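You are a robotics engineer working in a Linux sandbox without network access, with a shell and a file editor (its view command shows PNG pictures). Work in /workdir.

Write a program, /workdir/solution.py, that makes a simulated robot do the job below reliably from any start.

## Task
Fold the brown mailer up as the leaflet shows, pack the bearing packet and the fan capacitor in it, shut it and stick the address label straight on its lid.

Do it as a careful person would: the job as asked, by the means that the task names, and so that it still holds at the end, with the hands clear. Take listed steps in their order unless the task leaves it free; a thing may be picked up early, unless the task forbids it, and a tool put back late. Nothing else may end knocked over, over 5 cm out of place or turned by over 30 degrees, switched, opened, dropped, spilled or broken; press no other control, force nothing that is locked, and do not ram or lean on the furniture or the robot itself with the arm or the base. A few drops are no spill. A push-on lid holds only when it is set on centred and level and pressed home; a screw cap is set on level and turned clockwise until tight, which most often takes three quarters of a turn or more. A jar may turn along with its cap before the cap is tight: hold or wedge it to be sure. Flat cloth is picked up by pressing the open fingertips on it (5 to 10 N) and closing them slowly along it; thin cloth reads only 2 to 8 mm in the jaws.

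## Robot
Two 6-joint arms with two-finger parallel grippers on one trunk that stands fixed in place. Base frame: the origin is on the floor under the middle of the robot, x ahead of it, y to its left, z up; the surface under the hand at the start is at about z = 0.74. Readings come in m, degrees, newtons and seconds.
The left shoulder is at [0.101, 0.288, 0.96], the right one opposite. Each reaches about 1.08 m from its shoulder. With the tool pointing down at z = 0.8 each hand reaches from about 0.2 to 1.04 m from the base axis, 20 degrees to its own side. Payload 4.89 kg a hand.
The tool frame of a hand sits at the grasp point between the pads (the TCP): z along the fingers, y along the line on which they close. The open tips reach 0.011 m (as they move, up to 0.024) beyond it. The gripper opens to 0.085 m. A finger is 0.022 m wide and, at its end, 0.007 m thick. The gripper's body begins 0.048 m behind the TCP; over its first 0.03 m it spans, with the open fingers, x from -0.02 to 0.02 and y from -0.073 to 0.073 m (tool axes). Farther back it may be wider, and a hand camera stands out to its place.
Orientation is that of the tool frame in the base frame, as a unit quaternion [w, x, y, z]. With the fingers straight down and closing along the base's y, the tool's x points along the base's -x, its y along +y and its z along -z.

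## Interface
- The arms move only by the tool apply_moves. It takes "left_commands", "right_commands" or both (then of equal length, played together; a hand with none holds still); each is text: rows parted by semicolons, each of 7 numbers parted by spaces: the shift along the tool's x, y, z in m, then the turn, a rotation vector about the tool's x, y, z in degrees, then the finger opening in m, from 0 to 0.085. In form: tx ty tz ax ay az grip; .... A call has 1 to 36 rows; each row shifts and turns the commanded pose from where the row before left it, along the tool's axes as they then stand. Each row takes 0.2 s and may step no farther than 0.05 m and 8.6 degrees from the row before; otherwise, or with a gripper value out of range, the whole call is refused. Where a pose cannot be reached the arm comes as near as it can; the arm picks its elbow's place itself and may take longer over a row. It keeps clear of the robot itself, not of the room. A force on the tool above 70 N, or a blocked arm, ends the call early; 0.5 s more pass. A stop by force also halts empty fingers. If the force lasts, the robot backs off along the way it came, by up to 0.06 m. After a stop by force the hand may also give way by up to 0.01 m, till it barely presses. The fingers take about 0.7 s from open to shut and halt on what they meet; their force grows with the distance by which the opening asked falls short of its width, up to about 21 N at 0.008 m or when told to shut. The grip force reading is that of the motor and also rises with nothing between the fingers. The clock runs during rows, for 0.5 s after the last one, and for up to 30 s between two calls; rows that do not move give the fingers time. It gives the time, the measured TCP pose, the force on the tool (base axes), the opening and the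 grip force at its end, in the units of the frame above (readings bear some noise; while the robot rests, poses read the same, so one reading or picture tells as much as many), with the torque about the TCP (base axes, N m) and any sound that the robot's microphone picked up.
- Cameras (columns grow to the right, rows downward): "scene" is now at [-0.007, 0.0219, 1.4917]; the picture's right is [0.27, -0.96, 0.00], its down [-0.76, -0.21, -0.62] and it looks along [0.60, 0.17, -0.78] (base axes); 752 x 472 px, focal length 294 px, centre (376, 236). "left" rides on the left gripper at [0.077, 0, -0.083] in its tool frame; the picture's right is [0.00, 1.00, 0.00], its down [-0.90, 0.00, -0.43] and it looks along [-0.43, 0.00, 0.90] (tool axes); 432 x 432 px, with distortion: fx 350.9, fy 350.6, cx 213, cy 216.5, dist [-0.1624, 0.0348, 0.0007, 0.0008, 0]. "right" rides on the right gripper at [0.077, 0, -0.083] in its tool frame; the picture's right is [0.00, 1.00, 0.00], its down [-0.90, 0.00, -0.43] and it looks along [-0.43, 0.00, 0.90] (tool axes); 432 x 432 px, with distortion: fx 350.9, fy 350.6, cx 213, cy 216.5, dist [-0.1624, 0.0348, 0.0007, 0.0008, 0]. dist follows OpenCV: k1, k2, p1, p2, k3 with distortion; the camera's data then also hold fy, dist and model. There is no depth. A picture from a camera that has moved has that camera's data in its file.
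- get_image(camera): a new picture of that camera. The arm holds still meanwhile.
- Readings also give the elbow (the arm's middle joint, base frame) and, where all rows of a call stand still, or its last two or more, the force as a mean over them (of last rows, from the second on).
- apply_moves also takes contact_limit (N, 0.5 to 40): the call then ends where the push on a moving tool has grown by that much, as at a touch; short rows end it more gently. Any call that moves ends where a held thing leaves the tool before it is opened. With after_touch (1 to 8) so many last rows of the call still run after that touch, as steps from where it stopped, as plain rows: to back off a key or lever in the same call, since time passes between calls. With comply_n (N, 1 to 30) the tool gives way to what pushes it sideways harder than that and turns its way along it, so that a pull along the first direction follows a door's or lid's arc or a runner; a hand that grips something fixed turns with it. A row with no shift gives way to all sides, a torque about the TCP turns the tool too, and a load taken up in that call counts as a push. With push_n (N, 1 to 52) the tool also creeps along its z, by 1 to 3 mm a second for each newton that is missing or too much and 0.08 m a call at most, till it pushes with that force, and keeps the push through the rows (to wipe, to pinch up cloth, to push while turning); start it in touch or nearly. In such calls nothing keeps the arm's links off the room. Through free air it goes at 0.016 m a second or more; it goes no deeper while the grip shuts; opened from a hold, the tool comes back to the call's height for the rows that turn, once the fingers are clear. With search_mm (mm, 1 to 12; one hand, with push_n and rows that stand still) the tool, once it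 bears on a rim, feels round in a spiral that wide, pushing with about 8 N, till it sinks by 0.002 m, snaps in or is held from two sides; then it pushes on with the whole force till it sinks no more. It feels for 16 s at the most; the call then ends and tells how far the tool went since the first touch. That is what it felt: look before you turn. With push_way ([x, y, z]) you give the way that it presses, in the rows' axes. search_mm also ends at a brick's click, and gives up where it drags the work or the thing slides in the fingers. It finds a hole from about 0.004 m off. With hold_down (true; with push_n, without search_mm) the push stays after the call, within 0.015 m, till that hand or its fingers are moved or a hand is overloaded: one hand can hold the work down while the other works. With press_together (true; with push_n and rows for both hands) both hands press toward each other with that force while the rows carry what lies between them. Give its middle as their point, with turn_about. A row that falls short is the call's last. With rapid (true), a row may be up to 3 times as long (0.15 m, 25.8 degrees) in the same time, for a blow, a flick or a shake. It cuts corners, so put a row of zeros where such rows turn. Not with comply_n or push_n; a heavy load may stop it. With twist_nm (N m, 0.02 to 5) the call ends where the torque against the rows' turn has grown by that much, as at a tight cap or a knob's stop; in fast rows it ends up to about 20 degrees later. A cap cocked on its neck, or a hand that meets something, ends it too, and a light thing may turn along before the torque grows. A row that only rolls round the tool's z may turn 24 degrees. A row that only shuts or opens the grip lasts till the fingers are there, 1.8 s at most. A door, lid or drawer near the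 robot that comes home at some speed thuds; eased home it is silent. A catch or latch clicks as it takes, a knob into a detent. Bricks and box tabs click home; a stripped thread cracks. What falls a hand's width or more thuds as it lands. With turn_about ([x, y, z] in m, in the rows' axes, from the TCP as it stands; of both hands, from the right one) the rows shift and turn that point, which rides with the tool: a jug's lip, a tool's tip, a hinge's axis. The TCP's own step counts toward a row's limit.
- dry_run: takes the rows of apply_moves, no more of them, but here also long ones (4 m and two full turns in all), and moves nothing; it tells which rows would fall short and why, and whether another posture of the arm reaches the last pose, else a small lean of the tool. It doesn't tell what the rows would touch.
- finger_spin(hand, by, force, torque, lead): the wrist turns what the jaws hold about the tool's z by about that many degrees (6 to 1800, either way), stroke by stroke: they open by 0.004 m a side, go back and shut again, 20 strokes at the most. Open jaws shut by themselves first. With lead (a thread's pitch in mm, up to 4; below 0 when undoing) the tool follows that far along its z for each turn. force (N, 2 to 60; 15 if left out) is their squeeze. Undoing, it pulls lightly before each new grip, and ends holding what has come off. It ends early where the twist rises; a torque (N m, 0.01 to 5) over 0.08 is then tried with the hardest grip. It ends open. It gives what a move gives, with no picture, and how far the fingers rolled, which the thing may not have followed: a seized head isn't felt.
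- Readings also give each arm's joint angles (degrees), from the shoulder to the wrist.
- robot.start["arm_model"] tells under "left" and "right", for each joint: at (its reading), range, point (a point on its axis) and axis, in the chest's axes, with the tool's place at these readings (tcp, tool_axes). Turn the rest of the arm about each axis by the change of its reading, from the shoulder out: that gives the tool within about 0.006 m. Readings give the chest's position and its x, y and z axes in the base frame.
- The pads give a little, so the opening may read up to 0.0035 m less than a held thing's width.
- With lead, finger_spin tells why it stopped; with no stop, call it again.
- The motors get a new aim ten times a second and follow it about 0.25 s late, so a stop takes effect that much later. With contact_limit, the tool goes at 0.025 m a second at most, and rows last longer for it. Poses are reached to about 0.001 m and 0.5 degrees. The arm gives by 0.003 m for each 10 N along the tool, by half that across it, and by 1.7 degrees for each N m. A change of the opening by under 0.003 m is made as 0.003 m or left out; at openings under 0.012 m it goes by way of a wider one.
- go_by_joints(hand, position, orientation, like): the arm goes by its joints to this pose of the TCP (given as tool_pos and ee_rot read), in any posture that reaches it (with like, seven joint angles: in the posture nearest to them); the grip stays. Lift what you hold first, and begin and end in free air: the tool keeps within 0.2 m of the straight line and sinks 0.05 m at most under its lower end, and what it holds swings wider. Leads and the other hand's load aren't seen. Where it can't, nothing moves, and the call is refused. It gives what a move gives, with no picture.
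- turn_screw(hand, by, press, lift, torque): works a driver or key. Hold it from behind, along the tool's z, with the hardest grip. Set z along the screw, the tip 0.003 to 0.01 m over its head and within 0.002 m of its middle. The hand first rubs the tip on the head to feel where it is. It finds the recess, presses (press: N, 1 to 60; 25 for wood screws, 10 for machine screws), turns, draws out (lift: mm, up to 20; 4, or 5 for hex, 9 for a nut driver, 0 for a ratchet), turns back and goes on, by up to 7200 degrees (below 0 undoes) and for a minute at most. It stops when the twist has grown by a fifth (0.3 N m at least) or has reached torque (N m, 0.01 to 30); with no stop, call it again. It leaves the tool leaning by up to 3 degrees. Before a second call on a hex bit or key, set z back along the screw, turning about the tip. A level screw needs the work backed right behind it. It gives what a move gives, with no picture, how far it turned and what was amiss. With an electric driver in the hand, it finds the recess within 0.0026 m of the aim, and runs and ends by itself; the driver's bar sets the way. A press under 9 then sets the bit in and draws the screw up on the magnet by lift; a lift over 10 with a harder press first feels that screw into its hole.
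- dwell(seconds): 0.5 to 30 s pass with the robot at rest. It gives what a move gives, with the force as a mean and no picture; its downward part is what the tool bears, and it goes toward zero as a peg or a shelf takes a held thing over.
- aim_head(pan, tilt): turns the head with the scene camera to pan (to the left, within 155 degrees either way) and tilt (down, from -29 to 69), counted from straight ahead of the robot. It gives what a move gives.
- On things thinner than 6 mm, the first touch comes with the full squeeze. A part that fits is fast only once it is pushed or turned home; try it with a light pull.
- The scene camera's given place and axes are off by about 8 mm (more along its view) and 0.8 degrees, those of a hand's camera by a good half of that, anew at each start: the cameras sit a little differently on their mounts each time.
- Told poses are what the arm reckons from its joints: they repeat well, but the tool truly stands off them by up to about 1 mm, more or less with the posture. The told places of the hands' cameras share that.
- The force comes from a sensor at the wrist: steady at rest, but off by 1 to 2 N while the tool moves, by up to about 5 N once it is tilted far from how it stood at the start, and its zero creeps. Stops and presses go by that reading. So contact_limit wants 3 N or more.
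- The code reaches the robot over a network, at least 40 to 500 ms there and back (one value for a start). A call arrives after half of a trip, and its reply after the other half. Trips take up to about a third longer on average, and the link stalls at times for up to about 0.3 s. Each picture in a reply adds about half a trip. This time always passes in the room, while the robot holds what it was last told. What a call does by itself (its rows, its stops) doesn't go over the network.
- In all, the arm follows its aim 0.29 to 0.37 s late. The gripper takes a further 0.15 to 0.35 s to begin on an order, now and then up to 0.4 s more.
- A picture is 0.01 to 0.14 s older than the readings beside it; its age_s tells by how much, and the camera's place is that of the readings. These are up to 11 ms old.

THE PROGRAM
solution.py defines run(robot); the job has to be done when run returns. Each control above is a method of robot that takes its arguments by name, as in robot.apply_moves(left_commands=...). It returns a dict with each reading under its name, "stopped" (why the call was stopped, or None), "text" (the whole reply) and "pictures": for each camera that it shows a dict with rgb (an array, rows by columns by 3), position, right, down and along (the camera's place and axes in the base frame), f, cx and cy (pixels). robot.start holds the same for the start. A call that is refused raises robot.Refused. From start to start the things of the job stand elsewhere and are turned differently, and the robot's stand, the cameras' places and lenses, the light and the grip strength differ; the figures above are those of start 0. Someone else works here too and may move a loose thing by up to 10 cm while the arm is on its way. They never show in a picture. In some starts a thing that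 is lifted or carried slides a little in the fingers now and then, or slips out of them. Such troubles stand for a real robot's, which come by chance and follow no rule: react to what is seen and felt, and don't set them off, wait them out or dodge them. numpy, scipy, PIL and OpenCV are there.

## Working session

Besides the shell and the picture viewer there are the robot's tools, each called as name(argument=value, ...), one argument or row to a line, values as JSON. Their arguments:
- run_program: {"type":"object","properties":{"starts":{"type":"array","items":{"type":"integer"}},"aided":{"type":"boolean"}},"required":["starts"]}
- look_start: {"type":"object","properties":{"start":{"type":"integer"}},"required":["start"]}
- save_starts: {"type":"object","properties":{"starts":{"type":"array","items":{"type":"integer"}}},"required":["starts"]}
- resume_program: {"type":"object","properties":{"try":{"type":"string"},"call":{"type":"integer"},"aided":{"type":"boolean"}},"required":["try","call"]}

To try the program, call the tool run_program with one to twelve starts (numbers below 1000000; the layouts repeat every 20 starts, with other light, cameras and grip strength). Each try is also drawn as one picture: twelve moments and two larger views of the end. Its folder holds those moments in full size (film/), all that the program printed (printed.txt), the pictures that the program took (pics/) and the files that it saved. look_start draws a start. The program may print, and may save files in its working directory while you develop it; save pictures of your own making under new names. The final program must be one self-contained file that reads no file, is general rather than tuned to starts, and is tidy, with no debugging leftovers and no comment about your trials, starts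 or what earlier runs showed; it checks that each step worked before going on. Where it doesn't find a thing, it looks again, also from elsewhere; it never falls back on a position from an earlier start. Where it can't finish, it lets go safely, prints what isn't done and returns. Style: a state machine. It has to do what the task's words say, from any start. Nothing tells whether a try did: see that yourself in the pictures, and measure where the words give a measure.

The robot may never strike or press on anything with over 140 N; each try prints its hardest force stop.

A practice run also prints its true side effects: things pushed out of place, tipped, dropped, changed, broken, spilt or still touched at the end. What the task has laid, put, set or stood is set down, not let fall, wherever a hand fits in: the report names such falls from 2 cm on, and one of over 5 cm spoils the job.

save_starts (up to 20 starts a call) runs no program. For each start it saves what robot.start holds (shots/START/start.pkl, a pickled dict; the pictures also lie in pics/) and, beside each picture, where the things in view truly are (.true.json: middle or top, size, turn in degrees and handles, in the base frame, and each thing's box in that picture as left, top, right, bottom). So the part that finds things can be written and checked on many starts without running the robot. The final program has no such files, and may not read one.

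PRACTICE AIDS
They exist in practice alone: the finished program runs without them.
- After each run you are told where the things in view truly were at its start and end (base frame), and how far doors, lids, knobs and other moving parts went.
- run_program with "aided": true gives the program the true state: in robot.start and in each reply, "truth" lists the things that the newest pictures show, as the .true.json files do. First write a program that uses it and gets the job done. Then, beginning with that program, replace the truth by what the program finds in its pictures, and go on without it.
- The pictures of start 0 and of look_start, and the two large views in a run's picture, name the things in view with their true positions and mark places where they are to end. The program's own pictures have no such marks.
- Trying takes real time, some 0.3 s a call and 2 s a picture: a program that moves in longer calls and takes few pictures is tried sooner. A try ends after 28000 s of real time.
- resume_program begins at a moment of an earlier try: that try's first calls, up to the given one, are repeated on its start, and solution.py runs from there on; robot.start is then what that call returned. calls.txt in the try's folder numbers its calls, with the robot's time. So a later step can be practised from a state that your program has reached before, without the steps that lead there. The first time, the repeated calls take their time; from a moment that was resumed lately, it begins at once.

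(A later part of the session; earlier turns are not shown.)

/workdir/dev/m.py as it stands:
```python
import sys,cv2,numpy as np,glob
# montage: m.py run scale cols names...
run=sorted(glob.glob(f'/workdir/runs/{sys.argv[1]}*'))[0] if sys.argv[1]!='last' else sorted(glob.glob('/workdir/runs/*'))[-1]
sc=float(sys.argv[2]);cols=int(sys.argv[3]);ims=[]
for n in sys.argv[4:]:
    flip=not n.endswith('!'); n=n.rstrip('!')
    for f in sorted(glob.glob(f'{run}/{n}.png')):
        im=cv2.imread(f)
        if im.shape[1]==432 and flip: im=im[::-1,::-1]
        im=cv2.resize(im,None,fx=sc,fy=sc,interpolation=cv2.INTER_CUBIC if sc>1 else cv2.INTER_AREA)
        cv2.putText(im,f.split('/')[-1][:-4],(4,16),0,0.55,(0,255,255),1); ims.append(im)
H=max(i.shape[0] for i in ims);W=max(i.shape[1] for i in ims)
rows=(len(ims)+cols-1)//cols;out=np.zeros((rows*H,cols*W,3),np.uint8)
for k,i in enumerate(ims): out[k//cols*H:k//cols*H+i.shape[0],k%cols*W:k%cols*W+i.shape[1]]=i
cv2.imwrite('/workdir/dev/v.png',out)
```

```bash
cd /workdir; cat dev/src/b_vision.py; sed -n '/^def mailer_panels/,$p' dev/src/a_geometry.py | sed -n '22,100p'; cat dev/off.py; python3 dev/m.py 088_start70 1 2 p0322 p0325
```

```text
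# ---------------------------------------------------------------- vision

CARD_COLOUR = vec(145, 123, 87)
Colour = namedtuple("Colour", "contrast inside outside")
Outline = namedtuple("Outline", "owners points pixels normals")


class View:
    """One picture, freed of its distortion and its colour cast.

    `mount` holds the camera's shift and turn off its told place, and last the pixels by
    which its blur widens the card. `gain` holds a factor for each colour.
    """

    def __init__(self, picture, mount, gain):
        self.mount = mount
        self.origin = 1000 * np.array(picture["position"], float)
        self.axes = np.array([picture["right"], picture["down"], picture["along"]], float)
        self.focal = vec(picture["f"], picture.get("fy", picture["f"]))
        self.centre = vec(picture["cx"], picture["cy"])
        self.rgb = np.asarray(picture["rgb"] * gain, np.float32)
        if "dist" in picture:
            self.undistort(np.array(picture["dist"], float))
        self.size = np.array(self.rgb.shape[1::-1])

    def undistort(self, coefficients, border=30):
        def matrix():
            return np.array([[self.focal[0], 0, self.centre[0]], [0, self.focal[1], self.centre[1]], [0, 0, 1]])

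        before = matrix()
        self.centre = self.centre + border
        size = tuple(length + 2 * border for length in self.rgb.shape[1::-1])
        maps = cv2.initUndistortRectifyMap(before, coefficients, None, matrix(), size, cv2.CV_32FC1)
        self.rgb = cv2.remap(self.rgb, *maps, cv2.INTER_LINEAR)

    def project(self, points):
        seen = ((points - self.origin) @ self.axes.T - self.mount[:3]) @ rotation(self.mount[3:6])
        return self.centre + self.focal * seen[..., :2] / np.maximum(seen[..., 2:], 1)

    @staticmethod
    def sample(image, pixels):
        pixels = np.clip(pixels, -1e4, 1e4).astype(np.float32)
        return cv2.remap(image.astype(np.float32, copy=False), pixels[..., 0], pixels[..., 1], cv2.INTER_LINEAR)

    @cached_property
    def colours(self):
        """For each colour: a picture that steps down at a thing's edge, and what counts as in and out."""
        smooth = cv2.GaussianBlur(self.rgb, (0, 0), 0.8)
        red, green, blue = np.moveaxis(smooth + 8, -1, 0)
        warmth, blueness, redness = np.log(red / blue), np.log(blue / green), np.log(red / green)
        bluish = (warmth < -0.25) & (blueness > 0.07)
        if bluish.sum() < 500:
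            bluish = warmth <= np.percentile(warmth, 2)
        table_warmth, table_blueness, level = (np.median(part[bluish]) for part in (warmth, blueness, blue))
        brightness, whiteness = np.maximum(red, blue) / level, np.minimum(red, blue) / level
        brown = warmth - (table_warmth + 0.6) / 2
        cool = (brown < -0.12) & (brightness > 0.2)
        greenish = (redness < -0.05) & (brightness > 0.2)
        table = (brown < -0.25) & (blueness > table_blueness - 0.14) & (brightness > 0.25)
        card = (brown > 0.17) & (redness < 0.45) & (brightness > 0.25)
        ground = (warmth < -0.1) & (blueness > 0) & (brightness > 0.25) | (warmth > 0.33) & (redness < 0.5)
        white = (whiteness > 0.65) & (np.abs(warmth - 0.07) < 0.24)
        tint = (blue - green) / (level * (1 - np.exp(-table_blueness)))

        def printed(mask, around):
            """The colour of a thing whose print leaves gaps in it."""
            mask = cv2.morphologyEx(mask.astype(np.uint8), cv2.MORPH_CLOSE, np.ones((7, 7), np.uint8))
            return Colour(cv2.GaussianBlur(mask.astype(np.float32), (0, 0), 1), mask > 0, around & (mask == 0))

        return {
            "table": Colour(tint / 2, table & (tint > 0.55), ~card & (tint < 0.55)),
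            "ground": Colour(tint / 2, table & (warmth < table_warmth + 0.25), ~table),
            "card": Colour((red - np.exp(table_warmth) * blue) / level, card & ~greenish, cool | greenish),
            "red": printed((redness > 0.45) & (red - green > 0.3 * level), ground),
            "black": printed((brightness < 0.55) & (warmth > 0.8 * table_warmth) & (warmth < 0.2), ground),
            "white": Colour(whiteness, white, ~white & (cool | (brightness < 0.5)) & ~card),
            "white on card": printed(white, ground),
        }

    def silhouette(self, shape, state):
        mask = np.zeros(self.rgb.shape[:2], np.uint8)
        for corners, axes, shift in zip(shape.corners, *shape.places(state)):
            pixels = np.clip(self.project(corners @ axes.T + shift), -1e4, 1e4)
            cv2.fillConvexPoly(mask, cv2.convexHull(np.round(16 * pixels).astype(np.int32)), 1, shift=4)
        return mask

    def outline(self, shape, state, margin=2.5):
        """The points of the shape that lie on its outline in this picture, with their outward normals."""
        mask = self.silhouette(shape, state)

        def pixels_of(points):
            return self.project(shape.place(state, shape.owners, points))

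        middle = pixels_of(shape.points)
        heading = pixels_of(shape.points + shape.headings) - middle
        normals = heading[:, ::-1] * (1, -1) / (np.linalg.norm(heading, axis=1, keepdims=True) + 1e-9)
        half = UP * shape.thickness / 2
        upward = np.where(np.sum((pixels_of(shape.points + half) - middle) * normals, axis=1) > 0, 1, -1)
        parts = []
        for sign in (1, -1):
            points = shape.points + sign * upward[:, None] * half
            pixels = pixels_of(points)
            across = pixels[:, None] + vec(-1, margin, 2 * margin)[:, None] * sign * normals[:, None]
            covered = self.sample(mask, across)
            keep = (covered[:, 0] > 0.5) & (covered[:, 1:].max(axis=1) < 0.5)
            keep &= np.all((pixels > 6) & (pixels < self.size - 6), axis=1)
            keep &= self.sample(self.rgb[..., 2], across).min(axis=1) > 0
            parts.append((shape.owners[keep], points[keep], pixels[keep], sign * normals[keep]))
        return Outline(*(np.concatenate(column) for column in zip(*parts)))

    def edges(self, colour, pixels, normals, reach):
        """How far out along each normal the colour ends; nan where it does not."""
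        if not len(pixels):
            return np.zeros(0)
        offsets = np.arange(-reach - 2.5, reach + 2.6, 0.5)
        across = pixels[:, None] + offsets[:, None] * normals[:, None]
        contrast, inside, outside = (self.sample(image, across) for image in self.colours[colour])
        step = contrast[:, 3:-7] - contrast[:, 7:-3]
        offsets = offsets[5:-5]
        before, peak, after = step[:, :-2], step[:, 1:-1], step[:, 2:]
        valid = (inside[:, 1:-11] > 0.4) & (outside[:, 11:-1] > 0.4)
        valid &= (peak >= before) & (peak > after) & (peak > 0.05)
        score = valid * peak / (1 + (2 * offsets[1:-1] / reach) ** 2)
        best = np.arange(len(score)), score.argmax(axis=1)
        bend = np.minimum(before[best] - 2 * peak[best] + after[best], -1e-6)
        found = offsets[1:-1][best[1]] + 0.25 * (before[best] - after[best]) / bend
        return np.where(valid[best], found, np.nan)


def search(shape, views, state, shifts, turns, blur):
    """The best match of the shape's outline among the given shifts and turns of a state."""
    scores = np.zeros((len(turns), len(shifts)))
    moves = np.column_stack([shifts, np.zeros(len(shifts))])[:, None]
    for view, (index, turn) in itertools.product(views, enumerate(turns)):
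        turned = {**state, "yaw": state["yaw"] + turn}
        outline = view.outline(shape, turned)
        if not len(outline.pixels):
            continue
        pick = slice(None, None, len(outline.pixels) // 100 + 1)
        points = shape.place(turned, outline.owners[pick], outline.points[pick])
        outward = outline.normals[pick] @ view.axes[:2]
        rays = points - view.origin
        if shape.thickness < blur and np.ptp(points[:, 2]) < blur:
            outward = outward - rays * outward[:, 2:] / rays[:, 2:]
        outward *= blur / np.linalg.norm(outward, axis=1, keepdims=True)
        _, inside, outside = view.colours[shape.colour]
        inner, outer = (view.project(points + sign * outward + moves) for sign in (-1, 1))
        scores[index] += np.mean(view.sample(inside, inner) * view.sample(outside, outer), axis=1)
    turn, shift = np.unravel_index(scores.argmax(), scores.shape)
    return {**state, "x": state["x"] + shifts[shift][0], "y": state["y"] + shifts[shift][1],
            "yaw": wrap(state["yaw"] + turns[turn])}


def spot(shape, views, table):
    """The state of the patch on the table that is most like a small shape, or None if there is none."""
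    cell = 4.0
    u, v = np.meshgrid(np.arange(-40, 620, cell), np.arange(-800, 800, cell), indexing="ij")
    points = table.point(np.stack([u, v, np.full_like(u, shape.thickness / 2)], axis=-1))
    corner = np.abs(shape.corners[0][0, :2])
    radii = cell * np.hypot(*np.mgrid[-25:26, -25:26])
    core = radii <= corner.min()
    ring = np.abs(radii - np.linalg.norm(corner) - 16) < 7
    scores = []
    for view in views:
        inside, outside = (cv2.filter2D(view.sample(image, view.project(points)), -1, kernel / kernel.sum())
                           for image, kernel in zip(view.colours[shape.colour][1:], (core, ring)))
        scores.append(inside * outside ** 4 * (u > 0))
    scores = np.array(scores)
    if scores.max() < 0.12:
        return None
    best = np.unravel_index(scores.argmax(), scores.shape)
    state = table.state(u[best[1:]], v[best[1:]])
    return search(shape, [views[best[0]]], state, grid(12, 12, 3), np.arange(0, 180, 10), 5)


def grid(half_x, half_y, step):
    return np.array(list(itertools.product(np.arange(-half_x, half_x + 1, step),
                                           np.arange(-half_y, half_y + 1, step))), float)


def fit(shape, views, state, spreads, reaches=(10, 6, 4, 3, 3), mounts=()):
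    """Lays the shape's outline on the edges in the views, and returns the state that does so.

    `spreads` tells which values of the state are free and how far they may be off.
    `mounts` lists cameras' mounts, each with such spreads; they are corrected in place.
    """
    state = dict(state)
    slots = [(state, name, spread) for name, spread in spreads.items()]
    slots += [(mount, index, spread) for mount, errors in mounts for index, spread in enumerate(errors)]
    for name in spreads:
        state.setdefault(name, 0.0)
    prior = np.array([holder[key] for holder, key, _ in slots], float)
    scale = np.array([spread for _, _, spread in slots], float)
    for reach in reaches:
        matches = []
        for view in views:
            outline = view.outline(shape, state)
            found = view.edges(shape.colour, outline.pixels, outline.normals, reach)
            keep = ~np.isnan(found)
            matches.append((view, Outline(*(column[keep] for column in outline)), found[keep]))

        def misses():
            return np.concatenate([
                np.sum((view.project(shape.place(state, outline.owners, outline.points)) - outline.pixels)
                       * outline.normals, axis=1) + view.mount[6] * (shape is MAILER) - found
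                for view, outline, found in matches])

        miss = misses()
        slopes = np.zeros((len(miss), len(slots)))
        for column, (holder, key, _) in enumerate(slots):
            holder[key] += 0.01
            slopes[:, column] = (misses() - miss) / 0.01
            holder[key] -= 0.01
        strayed = np.array([holder[key] for holder, key, _ in slots]) - prior
        change = np.zeros(len(slots))
        for width in (reach / 2, reach / 3, reach / 4, reach / 4):
            weighted = slopes.T / (1 + ((miss + slopes @ change) / width) ** 2) ** 2 / 4
            change = -np.linalg.solve(weighted @ slopes + np.diag(scale ** -2), weighted @ miss + strayed / scale ** 2)
        for (holder, key, _), amount in zip(slots, change):
            holder[key] += amount
    return state


def agreement(shape, views, state, tolerance=1.5):
    """The share of the shape's outline that lies on edges in the views."""
    hits = []
    for view in views:
        outline = view.outline(shape, state)
        hits.extend(np.abs(view.edges(shape.colour, outline.pixels, outline.normals, 3)) < tolerance)
    return sum(hits) / max(len(hits), 20)


def coverage(shape, views, state):
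    """How many more pixels within the shape's outline have its colour than have not."""
    return sum(np.sum(2 * view.colours[shape.colour].inside[view.silhouette(shape, state) > 0] - 1) for view in views)


def colour_gain(views, blank):
    """The factors that give the flat blank its true colour in these views."""
    pixels = np.vstack([view.rgb[(view.silhouette(MAILER, blank) > 0) & view.colours["card"].inside] for view in views])
    return CARD_COLOUR / np.median(pixels, axis=0) if len(pixels) > 200 else np.ones(3)
            panels[name, side] = Panel([(u, side * v) for u, v in outline], parent,
                                       side * outline[0][1] * ACROSS, side * ALONG)
    return panels


class Shape:
    """Convex panels of one colour and thickness, joined by hinges.

    A state of it is a dict of x, y, yaw and, where they are not zero, its height z, its
    pitch and the angles of its hinges. Of each panel, the first `sides` edges are looked for.
    """

    def __init__(self, colour, thickness, spacing, panels, sides=None):
        self.colour, self.thickness, self.panels = colour, thickness, panels
        self.corners = [np.array([(u, v, z * thickness / 2) for u, v in panel.outline for z in (-1, 1)])
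                        for panel in panels.values()]
        owners, points, headings = [], [], []
        for index, panel in enumerate(panels.values()):
            corners = np.array([(u, v, 0.0) for u, v in panel.outline])
            for start, end in zip(corners[:sides], np.roll(corners, -1, axis=0)):
                length = np.linalg.norm(end - start)
                count = max(1, round(length / spacing))
                for share in (np.arange(count) + 0.5) / count:
                    owners.append(index)
                    points.append(start + share * (end - start))
                    headings.append((end - start) / length)
        self.owners, self.points, self.headings = np.array(owners), np.array(points), np.array(headings)

    def places(self, state):
        """The rotations and shifts of all panels."""
        places = {}
        for name, panel in self.panels.items():
            if panel.parent is None:
                axes = rotation(UP * state["yaw"]) @ rotation(ACROSS * state.get("pitch", 0))
                places[name] = axes, vec(state["x"], state["y"], TABLE + state.get("z", 0) + self.thickness / 2)
            else:
                axes, shift = places[panel.parent]
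                fold = rotation(panel.axis * state.get(name, 0))
                places[name] = axes @ fold, shift + axes @ (panel.hinge - fold @ panel.hinge)
        return tuple(np.array(part) for part in zip(*places.values()))

    def place(self, state, owners, points):
        axes, shifts = self.places(state)
        return np.einsum("nij,nj->ni", axes[owners], points) + shifts[owners]


MAILER = Shape("card", CARD, 7, mailer_panels())
LABEL = Shape("white", 0.2, 4, {"label": Panel(rectangle(90, 60))})
STUCK_LABEL = Shape("white on card", 0.2, 4, LABEL.panels)
HELD_LABEL = Shape("white on card", 0.2, 4, {
    "pinch": Panel(rectangle(1, 1)),
    "label": Panel(symmetric([(0, 30), (LABEL_FREE, 30)]), "pinch", np.zeros(3), UP)}, sides=3)
TABLE_EDGE = Shape("table", 0.0, 8, {"top": Panel([(0, -450), (0, 450), (200, 450), (200, -450)])}, sides=1)

# A good is gripped across its length, which lies along its u. Its footprint takes in the
# capacitor's terminals on either side. `berth` is where it is set down in the box, `shove`
# how far it is then slid away from the tuck flap's way, and `lean` tips the wrist off the lid.
Good = namedtuple("Good", "shape length footprint period berth shove lean")
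GOODS = {
    "bearing packet": Good(Shape("red", 18, 4, {"body": Panel(rectangle(52, 52))}),
                           52, rectangle(52, 52), 90, (29, 22), 0, -18),
    "fan capacitor": Good(Shape("black", 19, 4, {"body": Panel(rectangle(55, 32))}),
                          55, rectangle(55, 50), 180, (-26, -22), 15, 0),
}
import glob,pickle,sys,time
import os
if os.path.exists("/workdir/dev/v.png"): os.remove("/workdir/dev/v.png")
exec(''.join(open(f).read() for f in sorted(glob.glob('/workdir/dev/src/*.py'))))
np.set_printoptions(precision=1,suppress=True,linewidth=170)
_GN={}
def gains(d):
    if d not in _GN:
        fs=sorted(glob.glob(f'{d}/p*.pkl'));L=[pickle.load(open(f,'rb')) for f in fs[:9]];G={c:np.ones(3) for c in CAMERAS}
        if L[0][4]=='survey':
            S=[l for l in L if l[4]=='survey'];T={}
            for l in S: T.update(l[2])
            if 'brown mailer' in T: st=tr(T,'brown mailer')
            else: st=calib([View(l[1],np.zeros(7),np.ones(3)) for l in S],{})
            G={c:colour_gain([View(l[1],np.zeros(7),np.ones(3)) for l in S if l[0]==c],st) for c in CAMERAS}
        _GN[d]=G
    return _GN[d]
def load(run,pat='p*',mounts=None,fn_=None):
    d=f'/workdir/runs/{run}' if os.path.isdir(f'/workdir/runs/{run}') else sorted(glob.glob(f'/workdir/runs/{run}*'))[0];out=[]
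    for f in sorted(glob.glob(f'{d}/{pat}.pkl')):
        c,p,T,m,fn=pickle.load(open(f,'rb'))
        if fn_ and fn not in fn_: continue
        v=View(p,m if mounts is None else mounts[c],gains(d)[c]);v.run=run;v.name,v.T,v.fn,v.file=c,T,fn,f[-9:-4];out.append(v)
    return out
def tr(T,n):
    t=T[n];return dict(x=1000*t['centre'][0],y=1000*t['centre'][1],yaw=t['yaw']+(90 if n=='brown mailer' else 0))
def calib(views,mounts):
    st=search(MAILER,views[:1],{"x":650,"y":0,"yaw":0},grid(300,450,25),np.arange(0,360,10),18)
    st=search(MAILER,views[:1],st,grid(24,24,6),np.arange(-9,10,3),7)
    return fit(MAILER,views,st,PLACE_SPREAD,(30,20,12,8,5,4,3,3),[(m,SCENE_CAMERA_ERROR if c=='scene' else HAND_CAMERA_ERROR) for c,m in mounts.items()])
def fresh(): return {c:np.zeros(7) for c in('scene','left','right')}
def ortho(v,fr,ur,vr,z,res):
    U,V=np.meshgrid(np.arange(ur[1],ur[0],-res),np.arange(vr[1],vr[0],-res),indexing='ij')
    m=v.project(fr.point(np.stack([U,V,0*U+z],-1))).astype(np.float32)
    return cv2.remap(v.rgb,m[...,0],m[...,1],cv2.INTER_CUBIC).clip(0,255).astype(np.uint8)[:,:,::-1].copy()
def draw(v,shape,st,sc=2,reach=3):
    im=cv2.resize(v.rgb.clip(0,255).astype(np.uint8)[:,:,::-1],None,fx=sc,fy=sc,interpolation=cv2.INTER_CUBIC)
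    o=v.outline(shape,st);e=v.edges(shape.colour,o.pixels,o.normals,reach)
    for p,x in zip(o.pixels,e): cv2.circle(im,tuple(int(k) for k in (p+.5)*sc),1,(0,0,255) if np.isnan(x) else (0,255,0) if abs(x)<1.5 else (0,255,255),-1)
    return im if v.name=='scene' else im[::-1,::-1].copy()
def show(ims,cols):
    H=max(i.shape[0] for i in ims);W=max(i.shape[1] for i in ims);out=np.zeros(((len(ims)+cols-1)//cols*H,cols*W,3),np.uint8)
    for k,i in enumerate(ims): out[k//cols*H:k//cols*H+i.shape[0],k%cols*W:k%cols*W+i.shape[1]]=i
    cv2.imwrite('/workdir/dev/v.png',out)
_SH={'front wall':'front','back wall':'back','lid':'lid','tuck flap':'tuck'}
for _s,_n in((1,'left'),(-1,'right')): _SH.update({_n+' outer wall':('outer',_s),_n+' wall top':('top',_s),_n+' inner wall':('inner',_s),_n+' front ear':('front ear',_s),_n+' back ear':('back ear',_s),_n+' lid wing':('wing',_s)})
def truestate(T):
    return {**tr(T,'brown mailer'),**{_SH[k[13:]]:t['now'] for k,t in T.items() if k[13:] in _SH and 'now' in t}}
```

View /workdir/dev/v.png

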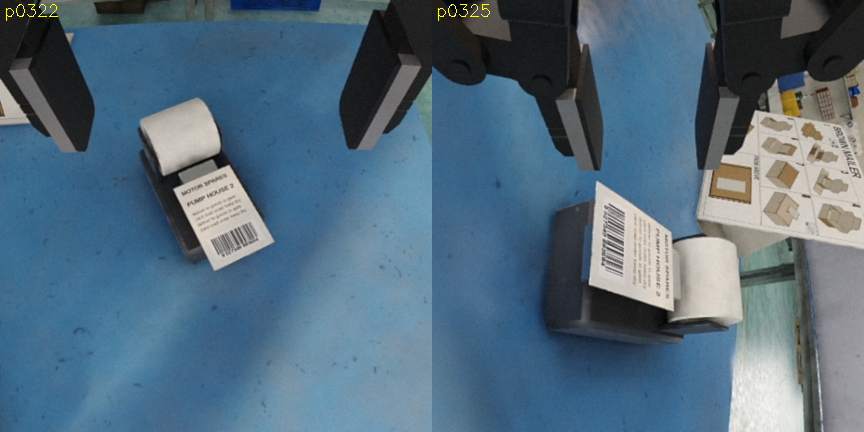

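```bash
cd /workdir; wc -l dev/src/*.py; grep -n "def \|^class " dev/src/e_job.py
```

```text
  195 dev/src/a_geometry.py
  243 dev/src/b_vision.py
  185 dev/src/c_arms.py
  162 dev/src/d_plan.py
  972 dev/src/e_job.py
 1757 total
15:def lid_point(slope, out, v=0.0, below=0.0):
20:class Job:
25:    def __init__(self, robot):
47:    def run(self):
64:    def left_to_do(self):
69:    def let_go(self):
85:    def frame(self):
89:    def depth(self):
93:    def angle(self, hinge):
96:    def is_shut(self):
99:    def look(self, *cameras):
103:    def go_over(self, poses, slack=150):
107:        def aloft(side, point):
116:    def stretch(self, state):
120:    def stand_aside(self, sides=SIDES):
123:    def descend(self, poses):
129:    def view_mailer(self, tilt=38):
135:    def find_mailer(self, views):
151:    def confirm_mailer(self):
158:    def check_fold(self, angles):
171:    def find_good(self, name):
184:    def find_label(self):
192:    def look_for_label(self, near):
204:    def survey_site(self):
218:    def survey(self):
248:    def inspect(self):
259:    def next_step(self):
273:    def next_fold(self):
290:    def open_side(self):
294:    def flap_depth(self):
299:    def flap_limit(self):
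305:    def bring_to_edge(self):
328:    def is_on_blank(self, state):
333:    def slide(self, cage, states):
338:        def fingers(state, side, height, gap=0.0, rows=1):
365:    def park(self, name, site, strokes):
372:    def nearest_hand(self, state):
377:    def hold(self, side, u, v, axes, force=30, start=110):
384:    def fold_back_wall(self):
389:        def seesaw(angle):
394:        def behind(angle, out):
400:        def under_wing(angle):
405:        def on_back(angle, out, v, axes):
432:    def fold_front_wall(self):
437:        def on_wall(angle, gap=0.0):
455:    def fold_ears(self):
468:    def sweep_ear(self, side, end, wall):
472:        def hand(angle):
477:        def on_ear(angle, gap=0.0, height=None):
497:    def fold_side_wall(self):
507:        def under_flap(angle):
515:        def rolling(angle, grip=60.0):
524:        def astride(grip, z, tilt=0, rows=4):
555:    def square_up(self):
561:        def on_wall(state, out, grip, rows=1):
578:    def has_clicked(self, side):
587:    def move_box(self):
595:        def on_wall(state, side, z, grip, rows=1):
613:    def pack(self):
638:    def rearrange(self):
651:    def is_in_box(self, state):
654:    def look_into_box(self):
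670:    def look_closely(self, side, name):
682:    def grip_frame(self, side, name):
688:    def gripping(name, frame, place, spare=None, rows=1):
694:    def pick(self, side, name):
699:        def over(z, spare, rows=1):
714:    def holds(self, side, name):
717:    def carry(self, side, name, way):
726:    def carry_over(self, side, name, frame, place):
739:    def set_down(self, side, name, frame, place, shove=0.0):
754:    def put_on_table(self, side, name, frame):
758:    def stow(self, side, name):
768:    def slope(self):
772:    def fold_wings(self):
776:        def on_wing(side, slope, angle, grip, out=80, rows=1):
795:    def shut_lid(self):
805:    def on_lid(self, side, slope, gap=0.0):
809:    def bend_tuck(self, side):
816:        def on_edge(slope, bend, gap=0.0):
839:    def guide_tuck(self, side):
843:        def shoehorn(tilt, u=-55.0, z=61.0, rows=1):
855:    def press_lid(self, side):
867:    def pinching(side, turn):
871:    def peel_label(self):
876:        def at(u, z, grip, rows=1):
892:    def look_at_held_label(self, side, turn):
909:    def release_label(self):
913:    def lay_label(self):
920:        def at(z, grip=0.0, back=0.0, rows=3):
925:        def on_lid(z):
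939:    def find_stuck_label(self):
952:    def press_label(self):
956:        def over(u, z, grip, rows=1):
971:def run(robot):
```

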